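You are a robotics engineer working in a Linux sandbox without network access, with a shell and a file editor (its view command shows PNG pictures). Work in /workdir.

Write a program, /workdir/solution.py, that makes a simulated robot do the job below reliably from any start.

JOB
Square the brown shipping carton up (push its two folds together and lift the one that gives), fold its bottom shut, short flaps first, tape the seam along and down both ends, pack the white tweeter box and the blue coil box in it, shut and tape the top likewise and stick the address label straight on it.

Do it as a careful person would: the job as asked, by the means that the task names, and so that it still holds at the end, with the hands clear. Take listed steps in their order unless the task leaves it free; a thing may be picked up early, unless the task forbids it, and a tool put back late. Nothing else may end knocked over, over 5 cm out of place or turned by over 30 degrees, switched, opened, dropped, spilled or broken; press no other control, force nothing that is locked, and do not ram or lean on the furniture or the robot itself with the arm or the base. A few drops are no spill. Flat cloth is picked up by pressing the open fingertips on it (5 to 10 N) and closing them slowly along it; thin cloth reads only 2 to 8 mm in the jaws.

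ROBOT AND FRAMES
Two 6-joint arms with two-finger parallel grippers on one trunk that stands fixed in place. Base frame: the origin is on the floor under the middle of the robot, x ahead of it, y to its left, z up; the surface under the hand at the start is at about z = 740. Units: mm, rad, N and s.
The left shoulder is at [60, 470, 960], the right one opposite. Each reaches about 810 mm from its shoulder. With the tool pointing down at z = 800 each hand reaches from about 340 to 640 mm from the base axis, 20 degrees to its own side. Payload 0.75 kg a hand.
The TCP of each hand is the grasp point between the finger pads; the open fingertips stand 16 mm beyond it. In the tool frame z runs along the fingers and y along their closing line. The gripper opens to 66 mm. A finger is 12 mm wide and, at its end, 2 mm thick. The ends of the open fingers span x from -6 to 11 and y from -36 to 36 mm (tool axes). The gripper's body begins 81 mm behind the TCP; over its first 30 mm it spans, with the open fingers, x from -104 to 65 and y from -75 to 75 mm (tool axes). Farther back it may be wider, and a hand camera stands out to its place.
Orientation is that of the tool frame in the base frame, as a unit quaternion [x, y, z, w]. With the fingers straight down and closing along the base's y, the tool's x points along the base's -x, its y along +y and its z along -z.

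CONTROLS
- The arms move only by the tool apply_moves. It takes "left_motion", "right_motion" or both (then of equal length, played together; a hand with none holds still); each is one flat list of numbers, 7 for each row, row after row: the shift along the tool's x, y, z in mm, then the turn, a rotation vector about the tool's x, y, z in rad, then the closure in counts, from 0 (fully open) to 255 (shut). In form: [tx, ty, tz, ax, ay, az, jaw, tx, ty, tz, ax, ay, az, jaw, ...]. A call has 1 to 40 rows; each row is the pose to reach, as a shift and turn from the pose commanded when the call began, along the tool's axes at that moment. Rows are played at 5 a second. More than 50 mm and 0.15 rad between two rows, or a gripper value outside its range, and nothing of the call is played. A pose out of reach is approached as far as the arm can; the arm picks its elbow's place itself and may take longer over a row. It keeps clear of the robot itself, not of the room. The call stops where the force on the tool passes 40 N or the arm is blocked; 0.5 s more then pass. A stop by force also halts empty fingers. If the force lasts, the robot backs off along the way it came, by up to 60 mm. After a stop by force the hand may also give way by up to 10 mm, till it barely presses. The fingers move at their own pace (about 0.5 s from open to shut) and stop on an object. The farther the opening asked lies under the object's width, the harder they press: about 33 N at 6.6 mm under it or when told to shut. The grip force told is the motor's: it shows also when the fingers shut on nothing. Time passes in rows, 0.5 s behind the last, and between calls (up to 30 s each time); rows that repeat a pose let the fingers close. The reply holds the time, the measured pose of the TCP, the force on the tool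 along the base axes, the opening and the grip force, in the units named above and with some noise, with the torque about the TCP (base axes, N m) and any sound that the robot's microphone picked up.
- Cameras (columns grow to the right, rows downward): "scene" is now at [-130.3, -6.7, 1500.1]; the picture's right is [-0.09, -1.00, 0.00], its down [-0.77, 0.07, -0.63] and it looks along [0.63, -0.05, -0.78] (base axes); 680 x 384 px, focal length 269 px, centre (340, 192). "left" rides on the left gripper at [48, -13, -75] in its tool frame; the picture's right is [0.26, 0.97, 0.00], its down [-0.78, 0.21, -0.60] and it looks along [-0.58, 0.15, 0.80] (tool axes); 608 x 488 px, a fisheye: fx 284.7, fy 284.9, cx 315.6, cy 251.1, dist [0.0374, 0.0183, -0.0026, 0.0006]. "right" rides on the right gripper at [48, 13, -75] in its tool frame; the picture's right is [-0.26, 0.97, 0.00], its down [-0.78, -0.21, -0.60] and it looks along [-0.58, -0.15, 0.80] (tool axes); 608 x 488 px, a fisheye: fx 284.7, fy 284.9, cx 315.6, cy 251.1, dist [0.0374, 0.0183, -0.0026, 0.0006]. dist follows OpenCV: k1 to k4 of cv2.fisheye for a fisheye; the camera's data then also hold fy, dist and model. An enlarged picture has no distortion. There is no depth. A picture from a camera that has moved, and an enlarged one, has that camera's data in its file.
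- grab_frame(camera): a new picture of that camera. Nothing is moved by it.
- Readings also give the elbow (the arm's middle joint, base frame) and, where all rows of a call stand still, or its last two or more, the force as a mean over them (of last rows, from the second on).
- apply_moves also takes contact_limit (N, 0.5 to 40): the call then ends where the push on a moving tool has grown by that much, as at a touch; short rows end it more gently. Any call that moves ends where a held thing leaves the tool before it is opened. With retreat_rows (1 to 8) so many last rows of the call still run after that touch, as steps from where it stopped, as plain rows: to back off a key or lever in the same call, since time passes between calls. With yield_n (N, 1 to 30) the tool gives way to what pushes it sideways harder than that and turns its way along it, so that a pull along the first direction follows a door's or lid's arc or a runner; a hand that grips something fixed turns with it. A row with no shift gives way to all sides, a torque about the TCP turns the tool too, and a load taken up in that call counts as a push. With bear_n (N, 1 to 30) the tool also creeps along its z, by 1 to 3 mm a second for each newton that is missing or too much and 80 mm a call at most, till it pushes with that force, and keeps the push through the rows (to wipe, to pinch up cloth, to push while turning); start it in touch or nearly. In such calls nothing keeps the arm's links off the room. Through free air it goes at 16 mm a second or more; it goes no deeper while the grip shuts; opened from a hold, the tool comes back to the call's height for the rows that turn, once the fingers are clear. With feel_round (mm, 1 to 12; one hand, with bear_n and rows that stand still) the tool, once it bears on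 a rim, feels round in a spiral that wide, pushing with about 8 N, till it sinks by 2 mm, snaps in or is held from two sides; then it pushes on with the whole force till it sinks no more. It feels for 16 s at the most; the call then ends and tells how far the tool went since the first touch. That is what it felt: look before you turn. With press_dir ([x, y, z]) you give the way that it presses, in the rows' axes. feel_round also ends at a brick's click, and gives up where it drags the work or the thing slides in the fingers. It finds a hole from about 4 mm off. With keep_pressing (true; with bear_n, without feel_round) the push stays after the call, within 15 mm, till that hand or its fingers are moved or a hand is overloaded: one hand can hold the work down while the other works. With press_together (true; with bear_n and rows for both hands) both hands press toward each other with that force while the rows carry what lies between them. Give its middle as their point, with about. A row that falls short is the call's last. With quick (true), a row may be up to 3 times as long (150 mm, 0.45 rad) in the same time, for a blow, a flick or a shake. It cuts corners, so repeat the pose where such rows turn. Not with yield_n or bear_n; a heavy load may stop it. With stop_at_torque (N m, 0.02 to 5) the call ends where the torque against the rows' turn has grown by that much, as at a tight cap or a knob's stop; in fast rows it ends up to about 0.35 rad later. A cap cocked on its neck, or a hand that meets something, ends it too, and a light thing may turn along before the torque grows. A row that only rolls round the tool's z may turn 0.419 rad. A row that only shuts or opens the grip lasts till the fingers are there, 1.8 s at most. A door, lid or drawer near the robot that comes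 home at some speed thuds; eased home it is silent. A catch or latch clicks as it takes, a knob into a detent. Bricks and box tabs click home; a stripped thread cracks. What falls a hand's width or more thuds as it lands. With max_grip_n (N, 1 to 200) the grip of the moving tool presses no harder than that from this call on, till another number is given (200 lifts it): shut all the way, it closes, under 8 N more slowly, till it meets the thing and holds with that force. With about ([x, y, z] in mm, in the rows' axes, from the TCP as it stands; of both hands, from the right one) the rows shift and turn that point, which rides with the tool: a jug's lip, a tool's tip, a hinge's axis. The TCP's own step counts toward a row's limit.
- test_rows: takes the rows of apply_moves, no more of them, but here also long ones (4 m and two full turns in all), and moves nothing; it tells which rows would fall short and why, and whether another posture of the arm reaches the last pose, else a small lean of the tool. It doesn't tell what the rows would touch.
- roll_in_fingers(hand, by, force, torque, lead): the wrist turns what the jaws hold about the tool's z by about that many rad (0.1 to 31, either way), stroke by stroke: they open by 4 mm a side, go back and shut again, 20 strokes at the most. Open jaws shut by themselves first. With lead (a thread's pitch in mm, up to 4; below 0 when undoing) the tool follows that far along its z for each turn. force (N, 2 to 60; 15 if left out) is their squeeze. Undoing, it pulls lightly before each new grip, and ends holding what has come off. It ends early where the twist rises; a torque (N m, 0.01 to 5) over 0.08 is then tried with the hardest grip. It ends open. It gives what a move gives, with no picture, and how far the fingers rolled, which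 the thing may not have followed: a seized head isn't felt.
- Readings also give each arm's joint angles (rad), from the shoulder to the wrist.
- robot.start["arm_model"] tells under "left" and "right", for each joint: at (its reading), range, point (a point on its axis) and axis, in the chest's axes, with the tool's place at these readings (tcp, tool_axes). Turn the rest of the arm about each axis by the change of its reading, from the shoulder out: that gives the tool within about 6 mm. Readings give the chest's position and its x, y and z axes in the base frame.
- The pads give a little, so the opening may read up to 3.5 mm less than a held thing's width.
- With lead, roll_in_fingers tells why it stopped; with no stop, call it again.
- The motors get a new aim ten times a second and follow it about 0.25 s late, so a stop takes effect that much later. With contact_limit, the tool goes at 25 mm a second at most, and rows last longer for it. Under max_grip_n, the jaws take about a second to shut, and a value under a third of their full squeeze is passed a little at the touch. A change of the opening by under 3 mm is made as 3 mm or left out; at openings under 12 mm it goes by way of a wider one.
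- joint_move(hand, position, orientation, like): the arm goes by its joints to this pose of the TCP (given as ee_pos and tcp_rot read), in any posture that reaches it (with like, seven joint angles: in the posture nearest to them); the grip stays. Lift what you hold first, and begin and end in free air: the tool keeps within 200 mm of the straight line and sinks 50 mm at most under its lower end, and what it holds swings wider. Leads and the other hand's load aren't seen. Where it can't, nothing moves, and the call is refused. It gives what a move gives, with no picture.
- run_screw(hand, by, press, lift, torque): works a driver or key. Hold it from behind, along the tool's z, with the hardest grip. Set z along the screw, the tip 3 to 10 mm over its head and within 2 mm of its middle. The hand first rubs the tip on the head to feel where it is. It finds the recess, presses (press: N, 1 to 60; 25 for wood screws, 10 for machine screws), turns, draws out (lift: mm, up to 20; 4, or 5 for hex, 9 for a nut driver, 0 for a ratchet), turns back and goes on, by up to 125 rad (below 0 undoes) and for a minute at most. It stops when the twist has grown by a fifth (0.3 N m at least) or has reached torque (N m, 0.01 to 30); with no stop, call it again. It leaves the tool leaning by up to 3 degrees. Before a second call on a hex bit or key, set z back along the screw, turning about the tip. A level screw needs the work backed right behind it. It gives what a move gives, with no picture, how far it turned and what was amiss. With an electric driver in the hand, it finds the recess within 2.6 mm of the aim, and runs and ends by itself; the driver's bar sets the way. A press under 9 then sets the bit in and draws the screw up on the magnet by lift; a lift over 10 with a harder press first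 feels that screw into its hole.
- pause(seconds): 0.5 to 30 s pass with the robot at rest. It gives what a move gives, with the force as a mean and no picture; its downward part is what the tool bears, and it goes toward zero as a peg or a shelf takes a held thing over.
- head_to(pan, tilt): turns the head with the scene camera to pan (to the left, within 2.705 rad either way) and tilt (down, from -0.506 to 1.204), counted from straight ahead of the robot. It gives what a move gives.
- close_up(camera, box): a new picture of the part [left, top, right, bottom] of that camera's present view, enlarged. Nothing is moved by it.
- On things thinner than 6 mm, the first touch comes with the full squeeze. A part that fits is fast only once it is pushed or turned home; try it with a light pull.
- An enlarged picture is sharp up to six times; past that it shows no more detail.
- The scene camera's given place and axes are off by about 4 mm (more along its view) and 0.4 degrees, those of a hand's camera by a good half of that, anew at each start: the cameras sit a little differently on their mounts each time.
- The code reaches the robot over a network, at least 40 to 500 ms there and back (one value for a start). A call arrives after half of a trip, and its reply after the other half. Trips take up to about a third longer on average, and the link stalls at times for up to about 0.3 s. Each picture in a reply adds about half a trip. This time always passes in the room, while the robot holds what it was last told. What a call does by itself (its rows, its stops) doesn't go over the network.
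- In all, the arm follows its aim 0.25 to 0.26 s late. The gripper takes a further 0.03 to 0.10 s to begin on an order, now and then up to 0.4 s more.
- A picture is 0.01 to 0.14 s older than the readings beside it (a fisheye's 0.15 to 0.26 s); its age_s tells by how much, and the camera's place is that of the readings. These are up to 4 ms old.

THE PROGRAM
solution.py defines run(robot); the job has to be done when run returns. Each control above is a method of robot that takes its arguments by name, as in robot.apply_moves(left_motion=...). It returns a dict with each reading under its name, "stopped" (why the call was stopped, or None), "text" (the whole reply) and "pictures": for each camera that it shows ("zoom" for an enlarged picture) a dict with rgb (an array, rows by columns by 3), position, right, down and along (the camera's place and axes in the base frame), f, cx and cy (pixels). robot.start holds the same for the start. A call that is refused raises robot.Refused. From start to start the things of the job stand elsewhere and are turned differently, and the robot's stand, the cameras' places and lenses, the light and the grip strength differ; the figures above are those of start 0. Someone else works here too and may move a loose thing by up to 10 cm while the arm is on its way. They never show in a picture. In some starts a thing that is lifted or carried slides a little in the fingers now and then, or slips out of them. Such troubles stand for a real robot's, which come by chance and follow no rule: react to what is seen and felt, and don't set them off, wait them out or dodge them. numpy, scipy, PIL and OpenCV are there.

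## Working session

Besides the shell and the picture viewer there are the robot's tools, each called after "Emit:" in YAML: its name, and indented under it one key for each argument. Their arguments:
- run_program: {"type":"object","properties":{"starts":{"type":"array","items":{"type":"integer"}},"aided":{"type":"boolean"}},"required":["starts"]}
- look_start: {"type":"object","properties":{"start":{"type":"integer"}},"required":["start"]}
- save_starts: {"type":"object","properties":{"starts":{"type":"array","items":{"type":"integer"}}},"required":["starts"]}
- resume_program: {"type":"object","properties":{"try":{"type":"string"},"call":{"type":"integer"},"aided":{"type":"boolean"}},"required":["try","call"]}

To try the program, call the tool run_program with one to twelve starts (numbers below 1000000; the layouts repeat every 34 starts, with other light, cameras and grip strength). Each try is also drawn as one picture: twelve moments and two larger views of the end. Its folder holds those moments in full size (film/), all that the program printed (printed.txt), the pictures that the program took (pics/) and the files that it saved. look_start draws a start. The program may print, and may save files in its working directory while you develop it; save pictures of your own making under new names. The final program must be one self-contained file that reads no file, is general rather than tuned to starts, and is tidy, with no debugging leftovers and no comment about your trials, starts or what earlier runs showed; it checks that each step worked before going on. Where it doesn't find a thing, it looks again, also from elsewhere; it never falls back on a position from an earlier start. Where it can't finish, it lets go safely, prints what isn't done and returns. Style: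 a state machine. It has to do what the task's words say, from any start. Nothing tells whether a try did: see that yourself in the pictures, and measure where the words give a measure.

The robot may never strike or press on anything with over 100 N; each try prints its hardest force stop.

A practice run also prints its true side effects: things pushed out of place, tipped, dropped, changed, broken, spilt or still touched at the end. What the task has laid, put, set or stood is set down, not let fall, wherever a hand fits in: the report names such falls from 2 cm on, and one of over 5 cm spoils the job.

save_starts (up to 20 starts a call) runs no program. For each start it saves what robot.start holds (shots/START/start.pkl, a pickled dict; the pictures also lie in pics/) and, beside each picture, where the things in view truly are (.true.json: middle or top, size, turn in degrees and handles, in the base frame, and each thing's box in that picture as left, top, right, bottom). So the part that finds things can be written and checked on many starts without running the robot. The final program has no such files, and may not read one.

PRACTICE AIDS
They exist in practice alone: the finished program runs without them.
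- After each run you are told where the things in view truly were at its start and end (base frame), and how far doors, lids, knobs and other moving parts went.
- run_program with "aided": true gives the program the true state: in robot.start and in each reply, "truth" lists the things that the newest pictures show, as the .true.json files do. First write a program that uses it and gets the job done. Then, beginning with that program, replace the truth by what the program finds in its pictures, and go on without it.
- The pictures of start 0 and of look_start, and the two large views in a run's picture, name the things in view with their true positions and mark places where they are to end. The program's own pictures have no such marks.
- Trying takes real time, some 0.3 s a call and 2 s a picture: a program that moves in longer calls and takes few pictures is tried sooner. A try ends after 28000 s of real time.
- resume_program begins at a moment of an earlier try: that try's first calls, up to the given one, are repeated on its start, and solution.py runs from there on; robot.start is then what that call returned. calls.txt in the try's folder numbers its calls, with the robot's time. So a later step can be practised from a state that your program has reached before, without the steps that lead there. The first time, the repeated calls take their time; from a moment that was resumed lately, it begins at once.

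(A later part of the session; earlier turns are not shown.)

```bash
cd /workdir && cat src/a_geometry.py src/b_vision.py
```

```text
"""Square, fold, tape, pack, shut and label a shipping carton with two arms.

The job is a state machine (class Job, at the end of the file). Things are found by fitting simple solid
models to the pictures; the same fit calibrates the arms and the cameras. Lengths are in mm, and angles
are in degrees except for joint angles and rotation vectors.
"""
import functools
import itertools
from collections import namedtuple

import cv2
import numpy as np
from scipy.ndimage import map_coordinates
from scipy.spatial.transform import Rotation

# ---------------------------------------------------------------- geometry

X, Y, Z = np.eye(3)
LEFT, RIGHT = HANDS = 'left', 'right'
TABLE = 740.0


class Trouble(Exception):
    """A step did not go as planned."""


def check(condition, complaint):
    if not condition:
        raise Trouble(complaint)


def vec(*values):
    return np.array(values, float)


def norm(v):
    return float(np.linalg.norm(v))


def unit(v):
    return np.asarray(v, float) / norm(v)


def at(point, z):
    """The point's place on the table, at height z."""
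    return vec(point[0], point[1], z)


def matrix(rotvec):
    return cv2.Rodrigues(np.asarray(rotvec, float))[0]


def rotvec(rotation):
    return Rotation.from_matrix(rotation).as_rotvec()


def turn(axis, angle):
    return matrix(unit(axis) * np.radians(angle))


def sin(angle):
    return np.sin(np.radians(angle))


def cos(angle):
    return np.cos(np.radians(angle))


def heading(angle):
    return vec(cos(angle), sin(angle), 0)


def azimuth(v):
    return float(np.degrees(np.arctan2(v[1], v[0])))


def wrap(angle, period=360):
    return (angle + period / 2) % period - period / 2


def ramp(x, low, high):
    return np.clip((x - low) / (high - low), 0, 1)


def tool(toward, tilt=0.0, roll=0.0):
    """Fingers that lean from straight down toward an azimuth; at roll 0 they close across the lean."""
    return turn(Z, toward) @ turn(Y, -tilt) @ np.diag([-1.0, 1, -1]) @ turn(Z, roll)


def flush(toward, tilt, wall):
    """A leaning tool, rolled so that the edges of its fingertips lie along the wall with the normal `wall`."""
    axes = tool(toward, tilt)
    edge = unit(np.cross(axes[:, 2], wall))
    return np.stack([edge, np.cross(axes[:, 2], edge), axes[:, 2]], 1)


Pose = namedtuple('Pose', 'place axes gap', defaults=[None])
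OPEN = 66.0
TIP = vec(0, 0, 16)


def put(point, axes, gap=None, on=TIP):
    """The pose that brings the tool's point `on` to `point`."""
    return Pose(point - axes @ on, axes, gap)


def shifted(pose, by, gap=None):
    return Pose(pose.place + by, pose.axes, pose.gap if gap is None else gap)


def between(a, b, share):
    return Pose(a.place + (b.place - a.place) * share, a.axes @ matrix(rotvec(a.axes.T @ b.axes) * share), b.gap)


class Frame:
    """A thing's axes on the table, from [x, y, yaw, ...]: u along it, v across it."""

    def __init__(self, values):
        self.middle, self.yaw = at(values, TABLE), values[2]
        self.u, self.v = heading(self.yaw), heading(self.yaw + 90)

    def __call__(self, along, across=0.0, up=0.0):
        return self.middle + self.u * along + self.v * across + Z * up


def steps(a, b, length, angle):
    """How many steps of at most this length and angle (rad) lead from pose a to pose b."""
    return int(np.ceil(max(norm(b.place - a.place) / length, norm(rotvec(a.axes.T @ b.axes)) / angle, 1e-6)))


# ---------------------------------------------------------------- arm kinematics

SHOULDER = {LEFT: vec(60, 470, 960), RIGHT: vec(60, -470, 960)}
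MIRROR = {LEFT: -1, RIGHT: 1}
UPPER_ARM, FOREARM, HAND = vec(59.55, 0, 300), 300.0, 199.7
# The joint ranges, narrowed to keep off the stretched elbow and the straight wrist.
LOWEST = np.radians([-170, -100, 35, -173, 9, -173])
HIGHEST = np.radians([170, 69, 172, 173, 124, 173])
PLATFORM = vec(180, 0, 833)
# Points on the gripper, in tool axes: a finger from its pad outward, the rail, the cameras and the wrist.
FINGER = vec((2, 2, 16), (-14, 13, -10), (11, 13, -10), (-29, 23, -40), (24, 23, -40))
BODY = vec(*itertools.product((-40, 27), (-76, -38, 0, 38, 76), (-72, -102)),
           *itertools.product((-115, -78), (-22, 22), (-90, -135)), (62, -15, -70), (62, 15, -70),
           *itertools.product((-30, 30), (-30, 30), (-150, -200)))


def about_z(a):
    c, s = np.cos(a), np.sin(a)
    return np.array([[c, -s, 0], [s, c, 0], [0, 0, 1]])


def about_y(a):
    c, s = np.cos(a), np.sin(a)
    return np.array([[c, 0, s], [0, 1, 0], [-s, 0, c]])


def forward(hand, q):
    s = MIRROR[hand]
    upper = about_z(s * q[0]) @ about_y(q[1])
    fore = upper @ about_y(q[2])
    axes = fore @ about_z(s * q[3]) @ about_y(q[4]) @ about_z(s * q[5])
    return Pose(SHOULDER[hand] + upper @ UPPER_ARM + fore[:, 2] * FOREARM + axes[:, 2] * HAND, axes)


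def wrist(hand, pose):
    return pose.place - pose.axes[:, 2] * HAND - SHOULDER[hand]


def inverse(hand, pose):
    """Joint angles for the pose; out of reach, the elbow's angle comes out beyond its range."""
    s, w = MIRROR[hand], wrist(hand, pose)
    upper, bend = norm(UPPER_ARM), np.arctan2(UPPER_ARM[0], UPPER_ARM[2])
    c = (w @ w - upper ** 2 - FOREARM ** 2) / (2 * upper * FOREARM)
    elbow = np.arccos(np.clip(c, -1, 1)) - max(c - 1, 0) * 5
    swing = np.arctan2(w[1], w[0])
    lift = np.arctan2(np.hypot(w[0], w[1]), w[2]) - np.arctan2(FOREARM * np.sin(elbow), upper + FOREARM * np.cos(elbow))
    m = (about_z(swing) @ about_y(lift + elbow)).T @ pose.axes
    return vec(s * swing, lift - bend, elbow + bend, s * np.arctan2(m[1, 2], m[0, 2]),
               np.arccos(np.clip(m[2, 2], -1, 1)), s * np.arctan2(m[2, 1], -m[2, 0]))


def hull(pose):
    """The gripper's outermost points."""
    finger = FINGER + Y * (OPEN if pose.gap is None else pose.gap) / 2
    return pose.place + np.vstack([finger, finger * vec(1, -1, 1), BODY]) @ pose.axes.T


def room(hand, pose):
    """The room, in degrees or steps of 3 mm, that is left to the joints' ends and to the robot's own body."""
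    q, w, points = inverse(hand, pose), wrist(hand, pose), hull(pose)
    joints = np.degrees(min((q - LOWEST).min(), (HIGHEST - q).min()))
    platform = np.maximum(points[:, 0] - PLATFORM[0], points[:, 2] - PLATFORM[2]).min() - 20
    return min(joints, (np.hypot(w[0], w[1]) - 175) / 3, platform / 3)


def filled(poses):
    """The poses, with more of them between."""
    path = poses[:1]
    for a, b in zip(poses, poses[1:]):
        n = steps(a, b, 40, 0.2)
        path += [between(a, b, k / n) for k in range(1, n + 1)]
    return path


def ease(plan):
    """The least room along a plan, which gives each hand a list of poses; below 0 it can't be played."""
    least = np.inf
    for hand, poses in plan.items():
        path = filled(poses)
        jump = np.abs(np.diff([inverse(hand, p) for p in path + path[-1:]], axis=0)).max()
        least = min(least, min(room(hand, p) for p in path), 100 * (1.2 - jump))
    return least


def choose(options, rating, what, enough=8.0):
    """The first option that is rated well enough, else the best one that will do at all."""
    best = (0.0, None)
    for option in options:
        best = max(best, (rating(option), option), key=lambda rated: rated[0])
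        if best[0] >= enough:
            break
    check(best[1] is not None, f'there is no room to {what}')
    return best[1]


# ---------------------------------------------------------------- pictures

def project(picture, points):
    d = np.atleast_2d(points) - picture['position']
    x, y, z = d @ picture['right'], d @ picture['down'], d @ picture['along']
    if picture.get('model') == 'fisheye':
        r = np.hypot(x, y) + 1e-9
        t = np.arctan2(r, z)
        z = r / (t * np.polyval([*picture['dist'][::-1], 1], t * t))
    return np.stack([picture['cx'] + picture['f'] * x / z, picture['cy'] + picture.get('fy', picture['f']) * y / z], -1)


def rays(picture, pixels):
    x = (pixels[:, 0] - picture['cx']) / picture['f']
    y = (pixels[:, 1] - picture['cy']) / picture.get('fy', picture['f'])
    z = np.ones(len(x))
    if picture.get('model') == 'fisheye':
        t = r = np.hypot(x, y) + 1e-9
        for _ in range(10):
            t = r / np.polyval([*picture['dist'][::-1], 1], t * t)
        z = r / np.tan(t)
    d = np.outer(x, picture['right']) + np.outer(y, picture['down']) + np.outer(z, picture['along'])
    return d / np.linalg.norm(d, axis=1, keepdims=True)


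def colours(picture):
    """For each colour of the job, how surely each pixel has it; the grey table is the reference."""
    maps = picture['maps']
    if not maps:
        image = cv2.GaussianBlur(picture['rgb'].astype(np.float32), (0, 0), 0.8)
        r, g, b = np.moveaxis(np.log(image + 4), 2, 0)
        warm, green, light = r - b, g - (r + b) / 2, image.max(2)
        grey = (np.abs(warm) < 0.22) & (np.abs(green) < 0.1) & (light > 90)
        plain = [np.median(m[grey]) for m in (warm, green, light)] if grey.mean() > 0.02 else (0.03, 0.02, 170)
        warm, green, light = warm - plain[0], green - plain[1], light / plain[2]
        lit, red = ramp(light, 0.16, 0.26), ramp(-green, 0.13, 0.23)
        neutral = 1 - ramp(np.abs(warm - 0.08), 0.2, 0.4)
        maps.update(card=ramp(warm, 0.17, 0.33) * lit * (1 - red), orange=ramp(warm, 0.62, 0.85) * lit * (1 - red),
                    red=red * ramp(warm, 0.2, 0.4) * lit, blue=ramp(-warm, 0.3, 0.55) * lit,
                    white=neutral * ramp(light, 0.45, 0.65), bright=neutral * ramp(light, 1.05, 1.2),
                    dark=(1 - ramp(light, 0.35, 0.55)) * (1 - ramp(np.abs(warm), 0.25, 0.45)),
                    warm=warm, light=np.log(light + 0.05))
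        for name in maps:
            maps[name] = maps[name].astype(np.float16)
    return maps


def sample(picture, colour, pixels):
    """A colour map's values at these pixels."""
    values = colours(picture)[colour].astype(np.float32)
    return map_coordinates(values, [pixels[..., 1] - 0.5, pixels[..., 0] - 0.5], order=1, mode='nearest')


def inside(picture, pixels, rim=0):
    height, width = picture['rgb'].shape[:2]
    return ((pixels > rim) & (pixels < vec(width, height) - rim)).all(-1)


# ---------------------------------------------------------------- solid models

Shape = namedtuple('Shape', 'corners normals depths edges faces')
Solid = namedtuple('Solid', 'place axes shape colour')


@functools.lru_cache(None)
def prism(outline, height):
    """A convex outline (anticlockwise) in the xy plane, given a height about that plane."""
    flat, n = np.array(outline, float), len(outline)
    corners = np.vstack([np.c_[flat, np.full(n, z)] for z in (-height / 2, height / 2)])
    normals = np.array([unit(np.cross(corners[(i + 1) % n] - corners[i], Z)) for i in range(n)] + [-Z, Z])
    edges, faces = [], []
    for i in range(n):
        j = (i + 1) % n
        edges += [(i, j), (n + i, n + j), (j, n + j)]
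        faces += [(i, n), (i, n + 1), (i, j)]
    return Shape(corners, normals, (corners @ normals.T).max(0), np.array(edges), np.array(faces))


def block(length, width, height):
    x, y = length / 2, width / 2
    return prism(((-x, -y), (x, -y), (x, y), (-x, y)), height)


def drum(radius, height):
    return prism(tuple((radius * cos(a), radius * sin(a)) for a in range(0, 360, 15)), height)


def corners(solid):
    return solid.place + solid.shape.corners @ solid.axes.T


def first_hit(solids, eye, directions):
    """For each ray, the number of the nearest solid on it (-1 for none) and its distance."""
    nearest, distance = np.full(len(directions), -1), np.full(len(directions), np.inf)
    for i, solid in enumerate(solids):
        normals = solid.shape.normals @ solid.axes.T
        slope = directions @ normals.T + 1e-12
        t = (solid.shape.depths - normals @ (eye - solid.place)) / slope
        enter, leave = np.where(slope < 0, t, -np.inf).max(1), np.where(slope > 0, t, np.inf).min(1)
        hit = (0 < enter) & (enter < leave) & (enter < distance)
        nearest[hit], distance[hit] = i, enter[hit]
    return nearest, distance


def clearance(points, solids):
    """How far the points keep off the solids, at least."""
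    return min([(((points - s.place) @ s.axes) @ s.shape.normals.T - s.shape.depths).max(1).min() for s in solids], default=np.inf)


def carried(solids, owners, points):
    """Points given in their owners' axes, in the base frame."""
    places, axes = np.array([s.place for s in solids]), np.array([s.axes for s in solids])
    return places[owners] + np.einsum('nij,nj->ni', axes[owners], points)


Outline = namedtuple('Outline', 'owners points pixels normals colours behind')
ALIKE = {'card': ('card', 'orange'), 'orange': ('card', 'orange'), 'white': ('white', 'bright')}


def outline(picture, solids, others=(), spacing=8.0):
    """Points on the solids' visible contours where the colour should change, with outward normals."""
    eye, owners, points, tangents = picture['position'], [], [], []
    for i, solid in enumerate(solids):
        shape = solid.shape
        facing = shape.normals @ ((eye - solid.place) @ solid.axes) > shape.depths
        contour = facing[shape.faces[:, 0]] != facing[shape.faces[:, 1]]
        for a, b in shape.corners[shape.edges[contour & (solid.colour not in (None, 'dark'))]]:
            n = int(norm(b - a) / spacing)
            owners += [i] * n
            points += [a + (b - a) * (k + 1) / (n + 1) for k in range(n)]
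            tangents += [solid.axes @ unit(b - a)] * n
    owners, points = np.array(owners), np.array(points)
    places = carried(solids, owners, points)
    pixels = project(picture, places)
    along = project(picture, places + np.array(tangents)) - pixels
    normals = along[:, ::-1] * vec(1, -1) / (np.linalg.norm(along, axis=1, keepdims=True) + 1e-9)
    middles = np.array([corners(s).mean(0) for s in solids])[owners]
    normals *= -np.sign(((project(picture, places + (middles - places) * 0.01) - pixels) * normals).sum(1))[:, None]
    solids = [*solids, *others]
    names = np.array([str(s.colour) for s in solids] + ['table'])
    distance = np.linalg.norm(places - eye, axis=1)
    keep = inside(picture, pixels, 6) & ((places - eye) @ picture['along'] > 0.45 * distance)
    owners, points, pixels, normals, distance = (a[keep] for a in (owners, points, pixels, normals, distance))
    hit, depth = first_hit(solids, eye, rays(picture, pixels - normals * 0.3))
    keep = (names[hit] == names[owners]) & (depth > distance - 15)
    for out in (1.5, 4):
        hit, depth = first_hit(solids, eye, rays(picture, pixels + normals * out))
        alike = [other in ALIKE.get(own, (own,)) for own, other in zip(names[owners], names[hit])]
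        keep &= ~np.array(alike, bool) & (depth > distance - 4)
    return Outline(owners[keep], points[keep], pixels[keep], normals[keep], names[owners][keep], names[hit][keep])


def edges_near(picture, line, reach, width=4):
    """How far out from each contour point its colour ends, whether it does, and whether an arm hides it."""
    offsets = np.arange(-reach - width, reach + width + 1)
    pixels = line.pixels[:, None] + line.normals[:, None] * offsets[:, None]
    profile = np.zeros(pixels.shape[:2])
    for colour in set(line.colours):
        profile[line.colours == colour] = sample(picture, colour, pixels[line.colours == colour])
    side = np.linspace(0.5, 1, width)
    windows = functools.partial(np.lib.stride_tricks.sliding_window_view, window_shape=2 * width + 1, axis=1)
    drop = windows(profile) @ np.r_[side, 0, -side[::-1]] / side.sum()
    hidden = windows(sample(picture, 'dark', pixels))[:, :, width + 2:].mean(2) > 0.5
    hidden &= (line.behind != 'dark')[:, None]
    best = np.argmax(drop * ~hidden - 0.25 * np.abs(offsets[width:-width]) / reach, 1)
    rows = np.arange(len(best))
    near = pixels[rows[:, None], best[:, None] + width + np.arange(-3, 4)] - 0.5
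    rgb = np.stack([map_coordinates(picture['rgb'][..., k], [near[..., 1], near[..., 0]], float, 1, 'nearest')
                    for k in range(3)], -1)
    rgb -= rgb[:, -1:]
    covered = np.clip((rgb * rgb[:, :1]).sum(2) / ((rgb[:, :1] ** 2).sum(2) + 1e-6), 0, 1).sum(1)
    good = (drop[rows, best] > 0.45) & ~hidden[rows, best] & (0 < best) & (best < 2 * reach)
    return best - reach + np.clip(covered - 3.5, -1.5, 1.5), good, hidden[:, reach]


Fit = namedtuple('Fit', 'values share count')


def fit(model, guess, spread, others=(), reaches=(14, 8, 5, 4)):
    """Adjusts values till the contours of model(values) = (solids, pictures) lie on the pictures' edges."""
    guess, spread = np.array(guess, float), np.array(spread, float)
    values = guess.copy()
    for reach in reaches:
        solids, pictures = model(values)
        found, visible = [], 0
        for i, picture in enumerate(pictures):
            line = outline(picture, solids, others)
            if len(line.owners):
                offset, good, hidden = edges_near(picture, line, reach)
                visible += (good | ~hidden).sum()
                targets = line.pixels + line.normals * offset[:, None]
                found.append((i, line.owners[good], line.points[good], line.normals[good], targets[good]))

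        def misses(trial):
            solids, pictures = model(trial)
            return np.concatenate([((project(pictures[i], carried(solids, owners, points)) - targets) * normals).sum(1)
                                   for i, owners, points, normals, targets in found] + [[]])

        miss = misses(values)
        if len(miss) < 8:
            return Fit(values, 0.0, 0)
        slopes = np.stack([(misses(values + step * 0.01) - miss) / 0.01 for step in np.diag(spread)], 1)
        change = np.zeros(len(values))
        for scale in (reach / 2, reach / 3, max(1, reach / 5), max(0.8, reach / 8)):
            weight = 0.25 / (1 + ((miss + slopes @ change) / scale) ** 2) ** 2
            change = -np.linalg.solve(slopes.T @ (slopes * weight[:, None]) + np.eye(len(values)),
                                      slopes.T @ (weight * miss) + (values - guess) / spread)
        values = values + change * spread
    count = int((np.abs(miss + slopes @ change) < 2).sum())
    return Fit(values, count / visible, count)


def from_above(picture, colour, middle, half, cell):
    """A colour map as seen on the level plane through `middle`; rows run along x, columns along y."""
    line = np.arange(-half, half + 1) * cell
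    grid = middle + np.stack(np.meshgrid(line, line, [0.0], indexing='ij'), -1).reshape(-1, 3)
    pixels = project(picture, grid)
    return (sample(picture, colour, pixels) * inside(picture, pixels)).reshape(len(line), -1).astype(np.float32)


def search(picture, model, guess, reach, turns, others=()):
    """The values, but for x, y and yaw as guessed, at which the model best matches the picture's colours."""
    eye, points = picture['position'], np.vstack([corners(s) for s in model(guess) if s.colour])
    middle = at(guess, points[:, 2].mean())
    size = np.linalg.norm(points - middle, axis=1).max() * 1.3
    cell = np.clip(size / 40, 2.5, 6)
    half, extra = int(size / cell) + 6, int(reach / cell)
    names = sorted({s.colour for s in model(guess) if s.colour})

    def drawing(solids, half):
        """The solids as seen on the plane: the number of each cell's colour, 255 for any other."""
        drawn = np.zeros((2 * half + 1,) * 2, np.uint8)
        for solid in sorted(solids, key=lambda s: -norm(s.place - eye)):
            d = corners(solid) - eye
            if d[:, 2].max() < -20:
                cells = ((eye + d * ((middle[2] - eye[2]) / d[:, 2:]) - middle)[:, 1::-1] / cell + half) * 16
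                cv2.fillConvexPoly(drawn, cv2.convexHull(cells.astype(np.int32)),
                                   names.index(solid.colour) + 1 if solid.colour in names else 255, shift=4)
        return drawn

    covered = drawing(others, half + extra) > 0
    maps = [np.where(covered, np.float32(0.4), from_above(picture, name, middle, half + extra, cell)) for name in names]
    best = (-np.inf, None)
    for yaw in guess[2] + np.array(turns, float):
        drawn, score = drawing(model([*guess[:2], yaw, *guess[3:]]), half), 0
        for k, values in enumerate(maps):
            own = (drawn == k + 1).astype(np.float32)
            ring = cv2.dilate(own, np.ones((9, 9))) * (drawn != k + 1) * (drawn != 255)
            score = score + cv2.matchTemplate(values, own / max(own.sum(), 1) - ring / max(ring.sum(), 1), cv2.TM_CCORR)
        i, j = np.unravel_index(np.argmax(score), score.shape)
        if score[i, j] > best[0]:
            best = score[i, j], vec(guess[0] + (i - extra) * cell, guess[1] + (j - extra) * cell, yaw, *guess[3:])
    return best[1]
```

```bash
cd /workdir && cat src/c_things.py src/d_rig.py
```

```text
# ---------------------------------------------------------------- the things of the job
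# Each model turns [x, y, yaw, ...] into solids.

LENGTH, WIDTH, WALL, FLAP, CARD = 220.0, 150.0, 101.0, 74.0, 3.5
LONG_HINGE, SHORT_HINGE = 52.0, 48.0            # from the middle of the walls
FLAT_LENGTH, FLAT_WIDTH = 370.0, 252.5
BOXES = {'white': (56.0, 75.0, 48.0), 'blue': (50.0, 85.0, 40.0)}
TRAY, TRAY_FLOOR = (190.0, 140.0, 13.0), TABLE + 5
LABEL, FEEDER_TOP = (115.0, 76.5), TABLE + 75
HANDLE = vec(-234.5, 33.5, 0)                   # in the gun's axes: from the roller, x along the handle
GUN_MIDDLE = TABLE + 29


def placed(values, z, parts):
    axes = turn(Z, values[2])
    return [Solid(at(values, z) + axes @ vec(*offset), axes, shape, colour) for offset, shape, colour in parts]


def flat_carton(values):
    """About its middle; the yaw points from the short top panel to the long one."""
    return placed(values, TABLE, [((-75, 0, 1.75), block(218, FLAT_WIDTH, CARD), 'card'),
                                  ((75, 0, 10.5), block(219, FLAT_WIDTH, CARD), 'card'),
                                  ((0.5, 0, 5.5), block(FLAT_LENGTH - 1, 245, 5), 'card')])


def tube(middle, axes, shear, upper, lower):
    """The opened carton: x runs along the long walls, z along the tube. The flaps at its two ends are folded
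    inward by the angles in `upper` and `lower`, in the order -x, +x, -y, +y."""
    across = heading(shear)
    solids = []
    for k, (offset, along, length, hinge) in enumerate([
            (-X * LENGTH / 2, -across, WIDTH, SHORT_HINGE), (X * LENGTH / 2, across, WIDTH, SHORT_HINGE),
            (-across * WIDTH / 2, X, LENGTH, LONG_HINGE), (across * WIDTH / 2, -X, LENGTH, LONG_HINGE)]):
        out = np.cross(along, Z)
        wall = np.stack([along, -out, Z], 1)
        solids.append(Solid(middle + axes @ (offset + out * CARD / 2), axes @ wall, block(length + 3, CARD, WALL), 'card'))
        for end, angle in ((1, upper[k]), (-1, lower[k])):
            flap = wall @ turn(X, -end * angle)
            place = offset + Z * end * hinge + flap @ vec(0, -CARD / 2, end * FLAP / 2)
            solids.append(Solid(middle + axes @ place, axes @ flap, block(length - 4, CARD, FLAP), 'card'))
    return solids


def lying_carton(values, shut=False):
    """About the long wall that it lies on: [x, y, yaw, shear]. Its far end may be shut."""
    middle = Frame(values)(WIDTH / 2 * cos(values[3]), 0, CARD + WIDTH / 2 * sin(values[3]))
    return tube(middle, turn(Z, values[2]) @ turn(X, 90), values[3], [0] * 4, [90 * shut] * 4)


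def wall_middle(on_flaps):
    return TABLE + LONG_HINGE + (FLAP if on_flaps else 0.3)


def standing_carton(values, on_flaps):
    """On its top flaps or on its shut bottom: [x, y, yaw, shear, four upper flap angles]."""
    return tube(at(values, wall_middle(on_flaps)), turn(Z, values[2]), values[3], values[4:8], [90 * (not on_flaps)] * 4)


def tray(values):
    rim = tuple((x * (TRAY[0] / 2 - 13) + 13 * cos(a + b), y * (TRAY[1] / 2 - 13) + 13 * sin(a + b))
                for a, x, y in ((0, 1, 1), (90, -1, 1), (180, -1, -1), (270, 1, -1)) for b in (0, 45, 90))
    return placed(values, TABLE, [((0, 0, 8), prism(rim, 5), 'orange')])


def box(name, values, floor=TRAY_FLOOR):
    width, length, height = BOXES[name]
    top = (0, block(width, length, 1)) if name == 'white' else (12.3, block(43, 45, 1))
    return placed(values, floor, [((0, 0, height / 2 - 0.5), block(width, length, height - 1), name),
                                  ((0, top[0], height - 0.5), top[1], 'bright')])


def feeder(values):
    """About the label's middle; the yaw points from the label's free end into the feeder."""
    return placed(values, TABLE, [((30, 0, 36), block(108, 118, 72), 'dark'), ((0, 0, 75), block(*LABEL, 0.5), 'bright')])


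def label(values, z):
    return placed(values, z, [((0, 0, 0), block(*LABEL, 0.5), 'bright')])


def gun(roller, axes):
    """The tape gun about its roller; z points to the side that is up as it lies."""
    plate = prism(((8, -5), (6, 12), (-95, 62), (-172, 62), (-172, 0), (-80, -14)), 3)
    parts = [((-105.5, 59, 1.5), drum(53.7, 47), 'orange'), (HANDLE + X * 3, block(124, 21, 31), 'red'),
             ((0, 0, -27.5), plate, None), ((0, 0, 0), drum(12, 52), None)]
    return [Solid(roller + axes @ vec(*offset), axes, shape, colour) for offset, shape, colour in parts]


def lying_gun(values):
    """About the middle of its handle."""
    axes = turn(Z, values[2])
    return gun(at(values, GUN_MIDDLE) - axes @ HANDLE, axes)


# ---------------------------------------------------------------- the robot

SCENE = 'scene'
SAG = {LEFT: 0.15, RIGHT: 0.5}


class Stopped(Trouble):
    """The robot ended a move early."""


def corrected(picture, errors):
    """The picture with its camera's true place. Errors: six joint offsets, then the mount's shift and turn."""
    read = true = Pose(np.zeros(3), np.eye(3))
    if picture['camera'] in HANDS:
        read, true = (forward(picture['camera'], picture['joints'] + offsets) for offsets in (0, errors[:6]))
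    place, axes = picture['given']
    right, down, along = (true.axes @ matrix(errors[9:]) @ read.axes.T @ axes).T
    return {**picture, 'position': true.place + true.axes @ (read.axes.T @ (place - read.place) + errors[6:9]),
            'right': right, 'down': down, 'along': along}


class Arm:
    """One arm: the pose wanted (aim), the pose sent for it, and where the hand has got to."""

    def __init__(self, hand, reply):
        self.hand, self.errors = hand, np.zeros(12)
        self.read(reply)
        self.restart(OPEN)

    def read(self, reply):
        self.joints = np.delete(reply[self.hand + '_joint angles'], 2)
        self.gap = reply[self.hand + '_finger_gap']

    def restart(self, gap):
        """After a stop the robot counts its rows from where the hand is."""
        self.aim, self.sent = self.pose._replace(gap=gap), forward(self.hand, self.joints)
        self.slack, self.trim = np.zeros(6), np.zeros(6)

    def recalibrate(self, errors):
        self.aim = forward(self.hand, inverse(self.hand, self.aim) + (errors - self.errors)[:6])._replace(gap=self.aim.gap)
        self.errors = errors

    @property
    def pose(self):
        return forward(self.hand, self.joints + self.errors[:6])

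    @property
    def lag(self):
        return self.pose.place - self.aim.place

    def command(self, pose):
        """Takes a new aim, and gives the pose to send for it: one that leads by the joints' friction and sag."""
        q = inverse(self.hand, pose)
        travel = np.degrees(q - inverse(self.hand, self.aim))
        self.aim, self.slack = pose, np.clip(self.slack + np.clip(travel / 0.12, -1.2, 1.2), -1, 1)
        far = (norm(wrist(self.hand, pose)[:2]) - 450) / 100
        friction = vec(0.12, 1.0 + 0.2 * far, 0.38, 0.1, 0.2, 0.18)
        sag = vec(0, SAG[self.hand] + 0.3 * far, 0.15, 0, 0.1, 0)
        lead = np.radians(self.slack * friction - sag) + self.trim
        return forward(self.hand, q + lead - self.errors[:6])._replace(gap=pose.gap)

    def learn(self):
        """Trims the lead by what the hand, at rest in free air, falls short of its aim."""
        miss = inverse(self.hand, self.aim) - self.joints - self.errors[:6]
        big = np.abs(miss) > np.radians(0.12)
        self.trim += miss * big * np.where(miss * self.slack < 0, 0.5, 0.8)
        self.slack = np.where(big, np.sign(miss), self.slack)


class Rig:
    """The robot's controls, in the base frame and calibrated."""

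    def __init__(self, robot):
        self.robot = robot
        self.arms = {hand: Arm(hand, robot.start) for hand in HANDS}
        self.head_errors, self.view = np.zeros(12), None

    def call(self, control, **arguments):
        try:
            reply = getattr(self.robot, control)(**arguments)
        except self.robot.Refused as refusal:
            raise Trouble(f'{control} was refused: {refusal}') from None
        if 'left_joint angles' in reply:
            for arm in self.arms.values():
                arm.read(reply)
        return reply

    def wait(self, seconds):
        for part in np.diff(np.linspace(0, seconds, int(np.ceil(seconds / 30)) + 1)):
            self.call('pause', seconds=float(part))

    def move(self, plan, step=12.0, angle=0.1, rest=2, **options):
        """Takes each hand of the plan through its poses, in time with the other, and rests there for some rows."""
        aims = {hand: [self.arms[hand].aim] for hand in plan}
        for goals in zip(*plan.values()):
            n = max(steps(aims[hand][-1], goal, step, angle) for hand, goal in zip(plan, goals))
            for path, goal in zip(aims.values(), goals):
                start = path[-1]
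                goal = goal._replace(gap=start.gap) if goal.gap is None else goal
                path += [between(start, goal, k / n) for k in range(1, n + 1)]
        for hand, path in aims.items():
            limit = min(room(hand, path[0]), 0) - 3
            check(all(room(hand, pose) > limit for pose in path[1:]), f'the {hand} hand cannot follow its path')
        rows = {hand: [self.arms[hand].sent] for hand in plan}
        for poses in list(zip(*aims.values()))[1:]:
            goals = [self.arms[hand].command(pose) for hand, pose in zip(plan, poses)]
            n = max(steps(path[-1], goal, 48, 0.145) for path, goal in zip(rows.values(), goals))
            for path, goal in zip(rows.values(), goals):
                path += [between(path[-1], goal, k / n) for k in range(1, n + 1)]
        rows = {hand: path[1:] + path[-1:] * rest for hand, path in rows.items()}
        for first in range(0, len(rows[hand]), 40):
            self.send({hand: path[first:first + 40] for hand, path in rows.items()}, options)

    def send(self, rows, options):
        motions = {}
        for hand, path in rows.items():
            place, axes, _ = self.arms[hand].sent
            motions[hand + '_motion'] = [float(x) for pose in path for x in (
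                *(axes.T @ (pose.place - place)), *rotvec(axes.T @ pose.axes), round(255 * (1 - pose.gap / OPEN)))]
        reply = self.call('apply_moves', **motions, **options)
        stop = reply['stopped'] or ('out of reach' in reply['text'] and 'a row was out of reach')
        for hand, path in rows.items():
            self.arms[hand].sent = path[-1]
            if stop:
                self.arms[hand].restart(path[-1].gap)
        if stop:
            raise Stopped(stop)

    def shift(self, hand, by, gap=None, **options):
        self.move({hand: [shifted(self.arms[hand].aim, by, gap)]}, **options)

    def grip(self, hand, gap, force=200):
        """Opens or shuts the fingers, and gives the opening that they have come to."""
        self.shift(hand, 0, gap, rest=7, max_grip_n=force)
        return self.arms[hand].gap

    def settle(self, *hands):
        for _ in range(3):
            off = [self.arms[hand] for hand in hands if norm(self.arms[hand].lag) > 1.5]
            if not off:
                break
            for arm in off:
                arm.learn()
            self.move({arm.hand: [arm.aim] for arm in off})

    def turn_head(self, pan, tilt):
        self.call('head_to', pan=pan, tilt=tilt)
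        self.view = self.look(SCENE)

    def look(self, camera, points=None):
        """A calibrated picture; the scene camera zooms in on the points."""
        if points is None or camera != SCENE:
            picture = self.call('grab_frame', camera=camera)['pictures'][camera]
        else:
            pixels, size = project(self.view, points), vec(*self.view['rgb'].shape[1::-1])
            half = size / 2 * np.clip((np.ptp(pixels, axis=0) + 24) / size, 1 / 5, 1).max()
            middle = np.clip((pixels.min(0) + pixels.max(0)) / 2, half, size - half)
            box = [int(round(x)) for x in (*(middle - half), *(middle + half))]
            picture = self.call('close_up', camera=camera, box=box)['pictures']['zoom']
        axes = np.stack([picture['right'], picture['down'], picture['along']], 1)
        picture = {**picture, 'camera': camera, 'given': (vec(*picture['position']), axes), 'maps': {}}
        if camera == SCENE:
            return corrected(picture, self.head_errors)
        return corrected({**picture, 'joints': self.arms[camera].joints}, self.arms[camera].errors)
```

```bash
cd /workdir && cat src/e_scene.py src/f_plans.py src/z_dev.py
```

```text
# ---------------------------------------------------------------- the scene

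CARTON, PARTS_TRAY, TAPE_GUN, FEEDER = 'carton', 'tray', 'tape gun', 'label'
WORKPLACE = vec(440, -280, TABLE)
PARK = {LEFT: Pose(vec(240, 230, 1040), tool(-50), OPEN), RIGHT: Pose(vec(300, -740, 1060), tool(0), OPEN)}
# Place, azimuth, tilt and roll of varied postures in which the hand cameras see the table.
POSTURES = {LEFT: [(250, 70, 940, -80, 40, 0), (360, 40, 950, -120, 40, 0), (290, 60, 920, -40, 40, 180),
                   (340, -30, 920, 10, 20, 180), (310, -30, 920, 0, 40, 0), (270, -120, 930, -90, 50, 180),
                   (420, -140, 920, -80, 50, 180)],
            RIGHT: [(270, -600, 920, 120, 30, 0), (270, -590, 900, 40, 50, 0), (350, -580, 930, 40, 40, 180),
                    (400, -180, 950, 70, 50, 180), (340, -20, 950, -10, 0, 0), (370, -70, 920, -10, 50, 180),
                    (290, -180, 920, -20, 50, 180)]}


class Thing:
    """A model, its values as last seen or expected, and how far those beyond x, y and yaw may be off."""

    def __init__(self, model, values, spread=()):
        self.model, self.values, self.spread = model, vec(*values), vec(12, 12, 6, *spread)

    @property
    def solids(self):
        return self.model(self.values)

    @property
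    def corners(self):
        return np.vstack([corners(solid) for solid in self.solids])

    @property
    def place(self):
        return at(self.values, TABLE)

    @property
    def yaw(self):
        return self.values[2]


def gripper(pose):
    """The gripper as solids."""
    parts = [((-6, 0, -130), block(68, 152, 116)), ((-78, 0, -112), block(76, 44, 46)), ((0, 0, -56), block(56, 110, 32))]
    parts += [((0, side * ((pose.gap or 0) / 2 + 8), -14), block(24, 16, 56)) for side in (-1, 1)]
    return [Solid(pose.place + pose.axes @ vec(*offset), pose.axes, shape, None) for offset, shape in parts]


def raised(hand, pose, z):
    """The pose lifted till its lowest point is at z, and drawn in as far as the arm's reach asks."""
    lift = z - hull(pose)[:, 2].min()
    if lift <= 0:
        return pose
    w = wrist(hand, pose) + Z * lift
    return shifted(pose, Z * lift - at(w, 0) * max(0, 1 - np.sqrt(582 ** 2 - w[2] ** 2) / norm(w[:2])))


def route(hand, start, goal, obstacles):
    """Poses from start to goal: up as far as needed, across by the joints, and down."""
    best = (-np.inf, None)
    ends = [(pose.place, clearance(hull(pose), obstacles)) for pose in (start, goal)]
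    for z in (0, 830, 870, 910, 950, 990, 1030, 1070):
        a, b = raised(hand, start, z), raised(hand, goal._replace(gap=start.gap), z)
        qa, qb = inverse(hand, a), inverse(hand, b)
        n = int(np.abs((qb - qa) * vec(2.5, 2.5, 2, 1, 1, 1)).max() / 0.11) + 1
        path = [between(start, a, k / 4) for k in range(1, 4) if a is not start]
        path += [forward(hand, qa + (qb - qa) * k / n)._replace(gap=start.gap) for k in range(n + 1)]
        path += [between(b, goal, k / 4) for k in range(1, 5)]
        spare = min(min(clearance(hull(pose), obstacles) - min(28, *(c + 0.2 * norm(pose.place - p) for p, c in ends)),
                        room(hand, pose) * 5) for pose in path)
        best = max(best, (spare, path), key=lambda rated: rated[0])
        if spare > -3:
            break
    check(best[0] > -14, f'there is no free way for the {hand} hand')
    return best[1]


class Scene:
    """The things on the table, the looks that find them, and the hands' ways between them."""

    def __init__(self, rig):
        self.rig, self.things = rig, {}
        self.front, self.left, self.back = 220.0, 180.0, 590.0

    def solids(self, *but):
        return [solid for name, thing in self.things.items() if name not in but for solid in thing.solids]

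    def obstacles(self, *but):
        """The things, the table, and what stands behind the work."""
        room_parts = [((500, -300, TABLE - 50), block(1000, 1400, 100)), ((self.back + 100, -340, 880), block(200, 460, 280))]
        return self.solids(*but) + [Solid(vec(*place), np.eye(3), shape, None) for place, shape in room_parts]

    def travel(self, hand, goal, **options):
        other = self.rig.arms[HANDS[hand == LEFT]].aim
        path = route(hand, self.rig.arms[hand].aim, goal, self.obstacles() + gripper(other))
        self.rig.arms[hand].trim[:] = 0
        self.rig.move({hand: path}, **{'step': 40, 'angle': 0.13, **options})

    def park(self, *hands):
        for hand in hands:
            arm = self.rig.arms[hand]
            if norm(arm.aim.place - PARK[hand].place) > 1:
                self.travel(hand, PARK[hand]._replace(gap=arm.aim.gap))

    def in_front(self, thing):
        """What may hide the thing."""
        return ([solid for other in self.things.values() if other is not thing for solid in other.solids]
                + [solid for arm in self.rig.arms.values() for solid in gripper(arm.pose._replace(gap=arm.gap))])

    def match(self, thing, pictures, reach, turns):
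        """The thing's best fit: at its last place, or where its colours show near there."""
        others, guesses = self.in_front(thing), [thing.values]
        if reach:
            guesses.append(search(pictures[0], thing.model, thing.values, reach, turns, others))
        fits = [fit(lambda values: (thing.model(values), pictures), guess, thing.spread, others) for guess in guesses]
        return max(fits, key=lambda found: found.count * found.share)

    def glance(self, name, *cameras, reach=110):
        """Looks at a thing with the hands where they are; tells whether it was seen."""
        thing = self.things[name]
        found = self.match(thing, [self.rig.look(camera, thing.corners) for camera in cameras], reach, range(-30, 31, 6))
        seen = found.share > 0.6 and found.count >= 20
        if seen:
            thing.values = found.values
        return seen

    def locate(self, name):
        """Finds a thing with empty hands: where it was, else with the hands out of the way, else anywhere."""
        if not self.glance(name, SCENE):
            self.park(*HANDS)
            self.seek(name, self.things.pop(name))
        return self.things[name]

    def seek(self, name, thing, turns=180):
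        """Looks for a thing all over the table: with the scene camera, then from above with the hand cameras."""
        self.things[name], last = thing, thing.values
        for camera in (SCENE, *HANDS):
            if camera != SCENE:
                self.travel(camera, Pose(vec(330, -100 * MIRROR[camera] - 130, 1060), tool(-10 * MIRROR[camera], 10), OPEN))
            picture = self.rig.look(camera)
            if camera != SCENE:
                self.park(camera)
            for middle, reach in ((last, 160), (WORKPLACE, 480)):
                thing.values = search(picture, thing.model, [*middle[:2], *last[2:]], reach, range(-turns, turns, 8),
                                      self.in_front(thing))
                if self.glance(name, SCENE, reach=25):
                    return
        thing.values = last
        raise Trouble(f'the {name} cannot be found')

    def survey(self):
        """Finds the job's things and the table's edges."""
        self.seek('blue', Thing(functools.partial(box, 'blue'), (WORKPLACE[0] - 80, 0, 0)))
        self.seek('white', Thing(functools.partial(box, 'white'), self.things['blue'].values))
        self.seek(PARTS_TRAY, Thing(tray, (self.things['blue'].values + self.things['white'].values) / 2))
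        self.seek(CARTON, Thing(flat_carton, (*WORKPLACE[:2], 0)))
        self.face_carton()
        self.seek(TAPE_GUN, Thing(lying_gun, self.things[CARTON].place * vec(1, 1, 0) - Y * 320))
        self.seek(FEEDER, Thing(feeder, self.things[PARTS_TRAY].place * vec(1, 1, 0) + X * 150), 80)
        self.find_edges()

    def face_carton(self):
        """The flat carton's outline is the same either way round; the slots between its flaps tell the way."""
        carton = self.things[CARTON]
        picture = self.rig.look(SCENE, carton.corners)
        grid = np.stack(np.meshgrid(np.arange(-60.0, 61), np.r_[-115:-65:4, 65:115:4], [12.0], indexing='ij'), -1)
        pixels = project(picture, carton.place + grid.reshape(-1, 3) @ turn(Z, carton.yaw).T)
        light = sample(picture, 'light', pixels).reshape(grid.shape[:2]).mean(1)
        if light[85:106].min() - light[70:].mean() < light[15:36].min() - light[:51].mean():
            carton.values[2] += 180
        carton.values[2] = wrap(carton.yaw + 90) - 90

    def find_edges(self):
        """How far the table's top shows toward the robot and to the left, and how far the things reach back."""
        half, cell = 130, 5
        plain = from_above(self.rig.look(SCENE), 'white', WORKPLACE, half, cell) > 0.5
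        x, y = (WORKPLACE[:2] + np.arange(-half, half + 1)[:, None] * cell).T
        self.front = x[(x < 400) & (plain[:, (-760 < y) & (y < 60)].mean(1) < 0.15)].max(initial=200) + cell
        self.left = y[(y > 40) & (plain[(self.front < x) & (x < 620)].mean(0) < 0.15)].min(initial=200) - cell
        self.back = max(self.back, self.things[CARTON].corners[:, 0].max())

    def calibrate(self):
        """Fits the things' places, the joints' offsets and the cameras' mounts to pictures from many postures."""
        things, pictures = list(self.things.values()), []
        for hand in HANDS:
            for posture in POSTURES[hand]:
                self.travel(hand, Pose(vec(*posture[:3]), tool(*posture[3:]), OPEN), rest=6)
                pictures.append(self.rig.look(hand))
            self.park(hand)
        pictures += [self.rig.look(SCENE, self.things[name].corners) for name in (CARTON, PARTS_TRAY, TAPE_GUN, FEEDER)]

        postures = sum(picture['camera'] in HANDS for picture in pictures)
        parts = np.cumsum([36, 3 * len(things)])

        def model(values):
            errors, places, play = np.split(values, parts)
            errors = dict(zip((*HANDS, SCENE), errors.reshape(3, 12)))
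            play = np.pad(play.reshape(-1, 5), ((0, len(pictures) - postures), (0, 7)))
            return ([solid for thing, own in zip(things, places.reshape(-1, 3)) for solid in thing.model(own)],
                    [corrected(picture, errors[picture['camera']] + own) for picture, own in zip(pictures, play)])

        arm = np.r_[np.radians([0.7, 0.7, 0.7, 2, 1.5, 2.5]), [2.5] * 3, [0.0045] * 3]
        head = np.r_[[1e-6] * 6, [4] * 3, [0.005] * 3]
        found = fit(model, np.r_[np.zeros(36), np.ravel([thing.values for thing in things]), np.zeros(5 * postures)],
                    np.r_[arm, arm, head, [12, 12, 3] * len(things), [0.002] * 5 * postures], (), (30, 20, 12, 8, 5, 4))
        check(found.share > 0.6, 'the pictures do not agree')
        for hand, errors in zip(HANDS, found.values[:24].reshape(2, 12)):
            self.rig.arms[hand].recalibrate(errors)
        self.rig.head_errors = found.values[24:36]
        for thing, values in zip(things, found.values[36:parts[1]].reshape(-1, 3)):
            thing.values = values
        return found


# ---------------------------------------------------------------- plans
# A plan gives each hand its poses, the first of them in free air. A carton's u points to the right.

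def joined(*plans):
    return {hand: [pose for plan in plans for pose in plan.get(hand, [])] for hand in HANDS if any(hand in p for p in plans)}


def part(plan, first, last=None):
    return {hand: poses[first:last] for hand, poses in plan.items()}


def rim_plan(start, goal, side, roll):
    """The left hand takes the tray by the rim on one side, and slides it to the goal."""
    def grip(values, up, gap):
        out = heading(values[2] + side) * (TRAY[side % 180 // 90] / 2 - 4)
        return put(at(values, TABLE + up) + out, tool(values[2] + side + 180, 15, roll), gap)

    return {LEFT: [grip(start, 80, 17), grip(start, 30, 17), grip(start, 7, 17), grip(goal, 7, 0), grip(goal, 80, 17)]}


def drag_plan(start, goal, roll):
    """The right fingertips press on the flat carton and slide it; circling lets it turn with them."""
    def press(values, up):
        return put(at(values, TABLE + up), tool(values[2] + roll), OPEN)

    circles = np.floor(abs(goal[2] - start[2]) / 30 + 0.6 - norm((goal - start)[:2]) / 120).clip(0)
    path = [start + (goal - start) * share + 16 * (heading(360 * circles * share) - X) * vec(1, 1, 0)
            for share in np.linspace(0, 1, 2 + int(10 * circles))]
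    return {RIGHT: [press(start, 90), press(start, 25), *(press(values, 4) for values in path), press(goal, 90)]}


def fold_pad(frame, along, up):
    """The open right hand, with the edge of its outer pad at this point of the lying carton's midline."""
    return put(frame(along, 0, up), turn(frame.v, 14) @ tool(frame.yaw + 90), OPEN, vec(0, -33, 16))


def on_arc(frame, shear, push, up=0.0):
    """The pad at the rising fold, pushing toward the other one."""
    return fold_pad(frame, LENGTH / 2 + 2 + WIDTH * cos(shear) - push, 3 + WIDTH * sin(shear) + up)


def square_plan(flat, swing, tilt):
    """The left fingertips stand behind the left fold; the right pad comes to the right one and raises it."""
    frame = Frame([*Frame(flat)(-75)[:2], flat[2]])
    axes = flush(frame.yaw + swing, tilt, frame.u)
    return {LEFT: [put(frame(-LENGTH / 2 - back, 0, up), axes, 0) for back, up in ((25, 90), (9, 20), (7, 0), (7, 0), (7, 0))],
            RIGHT: [fold_pad(frame, 270, up) for up in (90, 20, 7)] + [on_arc(frame, 60, 5), on_arc(frame, 132, 3)]}


def raise_plan(lying, goal, on_flaps):
    """The right hand takes the lying tube by its upper long flap, turns that end up, and stands it at the goal."""
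    start, end = Frame(lying), Frame(goal)
    along = WIDTH * cos(lying[3]) * 0.5

    def pinch(across, up, gap):
        return put(start(along, across, WIDTH + 3 + up), tool(start.yaw + 90, 50, -90), gap)

    def hang(up, tilt):
        return put(end(0, -WIDTH / 2, wall_middle(on_flaps) - TABLE + 88 + up), tool(end.yaw + 90, tilt, -90), 0)

    held = pinch(-92, 22, 0)
    lifted = shifted(held, Z * (hang(75, 0).place[2] - held.place[2]) * 0.75)
    return {RIGHT: [pinch(-143, 70, OPEN), pinch(-143, 0, OPEN), pinch(-88, 0, OPEN), held,
                    between(lifted, hang(75, -8), 0.3), hang(75, -8), hang(20, -8), hang(0, 0), hang(90, 0)]}


def short_flap_plan(carton, on_flaps):
    """Each hand's inner finger folds a short flap in; then the fingers close over flap and wall to crease it."""
    frame, hinge = Frame(carton), wall_middle(on_flaps) - TABLE + SHORT_HINGE
    stations = [(-25, 120, OPEN), (-16, 56, OPEN)]
    stations += [(54 * sin(a) - 2 * cos(a), 54 * cos(a) + 2 * sin(a), OPEN) for a in (*range(0, 121, 15), 130)]
    stations += [(26, -36, 30), (16, -36, 20), (42, -30, OPEN), (50, 10, OPEN), (45, 110, OPEN)]
    plan = {}
    for hand, side, tilt in ((LEFT, -1, 28), (RIGHT, 1, 12)):
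        axes = turn(frame.u, 12) @ tool(frame.yaw + 90 + 90 * side, tilt, 90 * side)
        inner = -np.sign(axes[:, 1] @ frame.u) * side
        plan[hand] = [put(frame(side * (LENGTH / 2 - inward), 15, hinge + up), axes, gap, TIP + Y * inner * gap / 2)
                      for inward, up, gap in stations]
    return plan


def hold_pose(carton, on_flaps, up, along=-80.0, across=0.0, gap=OPEN):
    """The left hand over the long flaps."""
    frame = Frame(carton)
    return put(frame(along, across, wall_middle(on_flaps) - TABLE + LONG_HINGE + up), tool(frame.yaw, 40, 180), gap)


def long_flap_plan(carton, on_flaps):
    """The left hand folds the near long flap, and the right hand the far one."""
    frame, hinge = Frame(carton), wall_middle(on_flaps) - TABLE + LONG_HINGE
    stations = [(106, 115), (106, 58), (84, 58), (64, 56), (47, 50), (34, 38), (26, 20), (24, 6), (24, -2)]
    return {LEFT: [hold_pose(carton, on_flaps, up, -60, -across, 0) for across, up in stations],
            RIGHT: [put(frame(-55, across, hinge + up), tool(frame.yaw + 180, 30, 180), 0) for across, up in stations]}


def squeeze(values, side, up, gap, lean):
    """Both hands' shut tips at opposite walls, `gap` off them; the left one is at the wall whose inward normal is
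    turned by `side` from u. Lean: how far each tool leans, and how far it turns toward its own arm's line."""
    inward, half = heading(values[2] + side), (WIDTH if side % 180 else LENGTH) / 2 + CARD
    poses = {}
    for hand, way, (tilt, share) in zip(HANDS, (inward, -inward), lean):
        point = at(values, TABLE + up) - way * (half + gap)
        toward = azimuth(way) + share * wrap(azimuth(point - SHOULDER[hand]) - azimuth(way))
        axes = flush(toward, tilt, way)
        poses[hand] = put(point, axes @ turn(Z, 180) if hand == RIGHT else axes, 0)
    return poses


def carry_plan(start, goal, side, up, lean):
    """Both hands squeeze the standing carton and slide it from start to goal."""
    stations = [(start, up + 110, 30), (start, up, 14)]
    stations += [(start + (goal - start) * share, up, 0) for share in np.linspace(0, 1, 7)]
    stations += [(goal, up, 16), (goal, up + 110, 30)]
    poses = [squeeze(values, side, height, gap, lean) for values, height, gap in stations]
    return {hand: [pair[hand] for pair in poses] for hand in HANDS}


def tip_plan(carton, lying, tilt):
    """Both hands squeeze the short walls near the robot, and lay the carton over on its far wall."""
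    start, end = Frame(carton), Frame(lying)
    top = wall_middle(True) - TABLE

    def pair(angle, gap, up):
        share = min(angle / 60, 1)
        foot = start(0, WIDTH / 2 + 1) * (1 - share) + end(0, -top) * share
        frame = Frame([*foot[:2], start.yaw + (end.yaw - start.yaw) * share])
        across, height = -137 * cos(angle) + (top + 6) * sin(angle), 137 * sin(angle) + (top + 6) * cos(angle)
        return {hand: put(frame(side * (LENGTH / 2 + CARD + gap), across, height + up),
                          turn(frame.u, first - sweep * angle / 90) @ tool(frame.yaw + 90 + 90 * side, lean, -90), 0)
                for hand, side, lean, first, sweep in ((LEFT, -1, tilt, 25, 50), (RIGHT, 1, 38, 5, 65))}

    poses = [pair(0, 30, 110), pair(0, 14, 0), pair(0, 0, 0), *(pair(a, 0, 9) for a in (15, 30, 45)),
             *(pair(a, 0, 0) for a in (60, 75, 90)), pair(90, 16, 0), pair(90, 30, 90)]
    return {hand: [both[hand] for both in poses] for hand in HANDS}


# ---------------------------------------------------------------- development layer
import pickle, time
np.set_printoptions(precision=1, suppress=True, linewidth=200)
TRUTH = {}
def slim(p): return {**p, 'maps': {}}
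_call = Rig.call
def _counted(self, control, **kw):
    self.calls = getattr(self, 'calls', 0) + 1
    r = _call(self, control, **kw)
    if r.get('truth'):
        for t in r['truth']: TRUTH[t['name'].replace('brown shipping carton', 'C').strip()] = t
    return r
Rig.call = _counted
```

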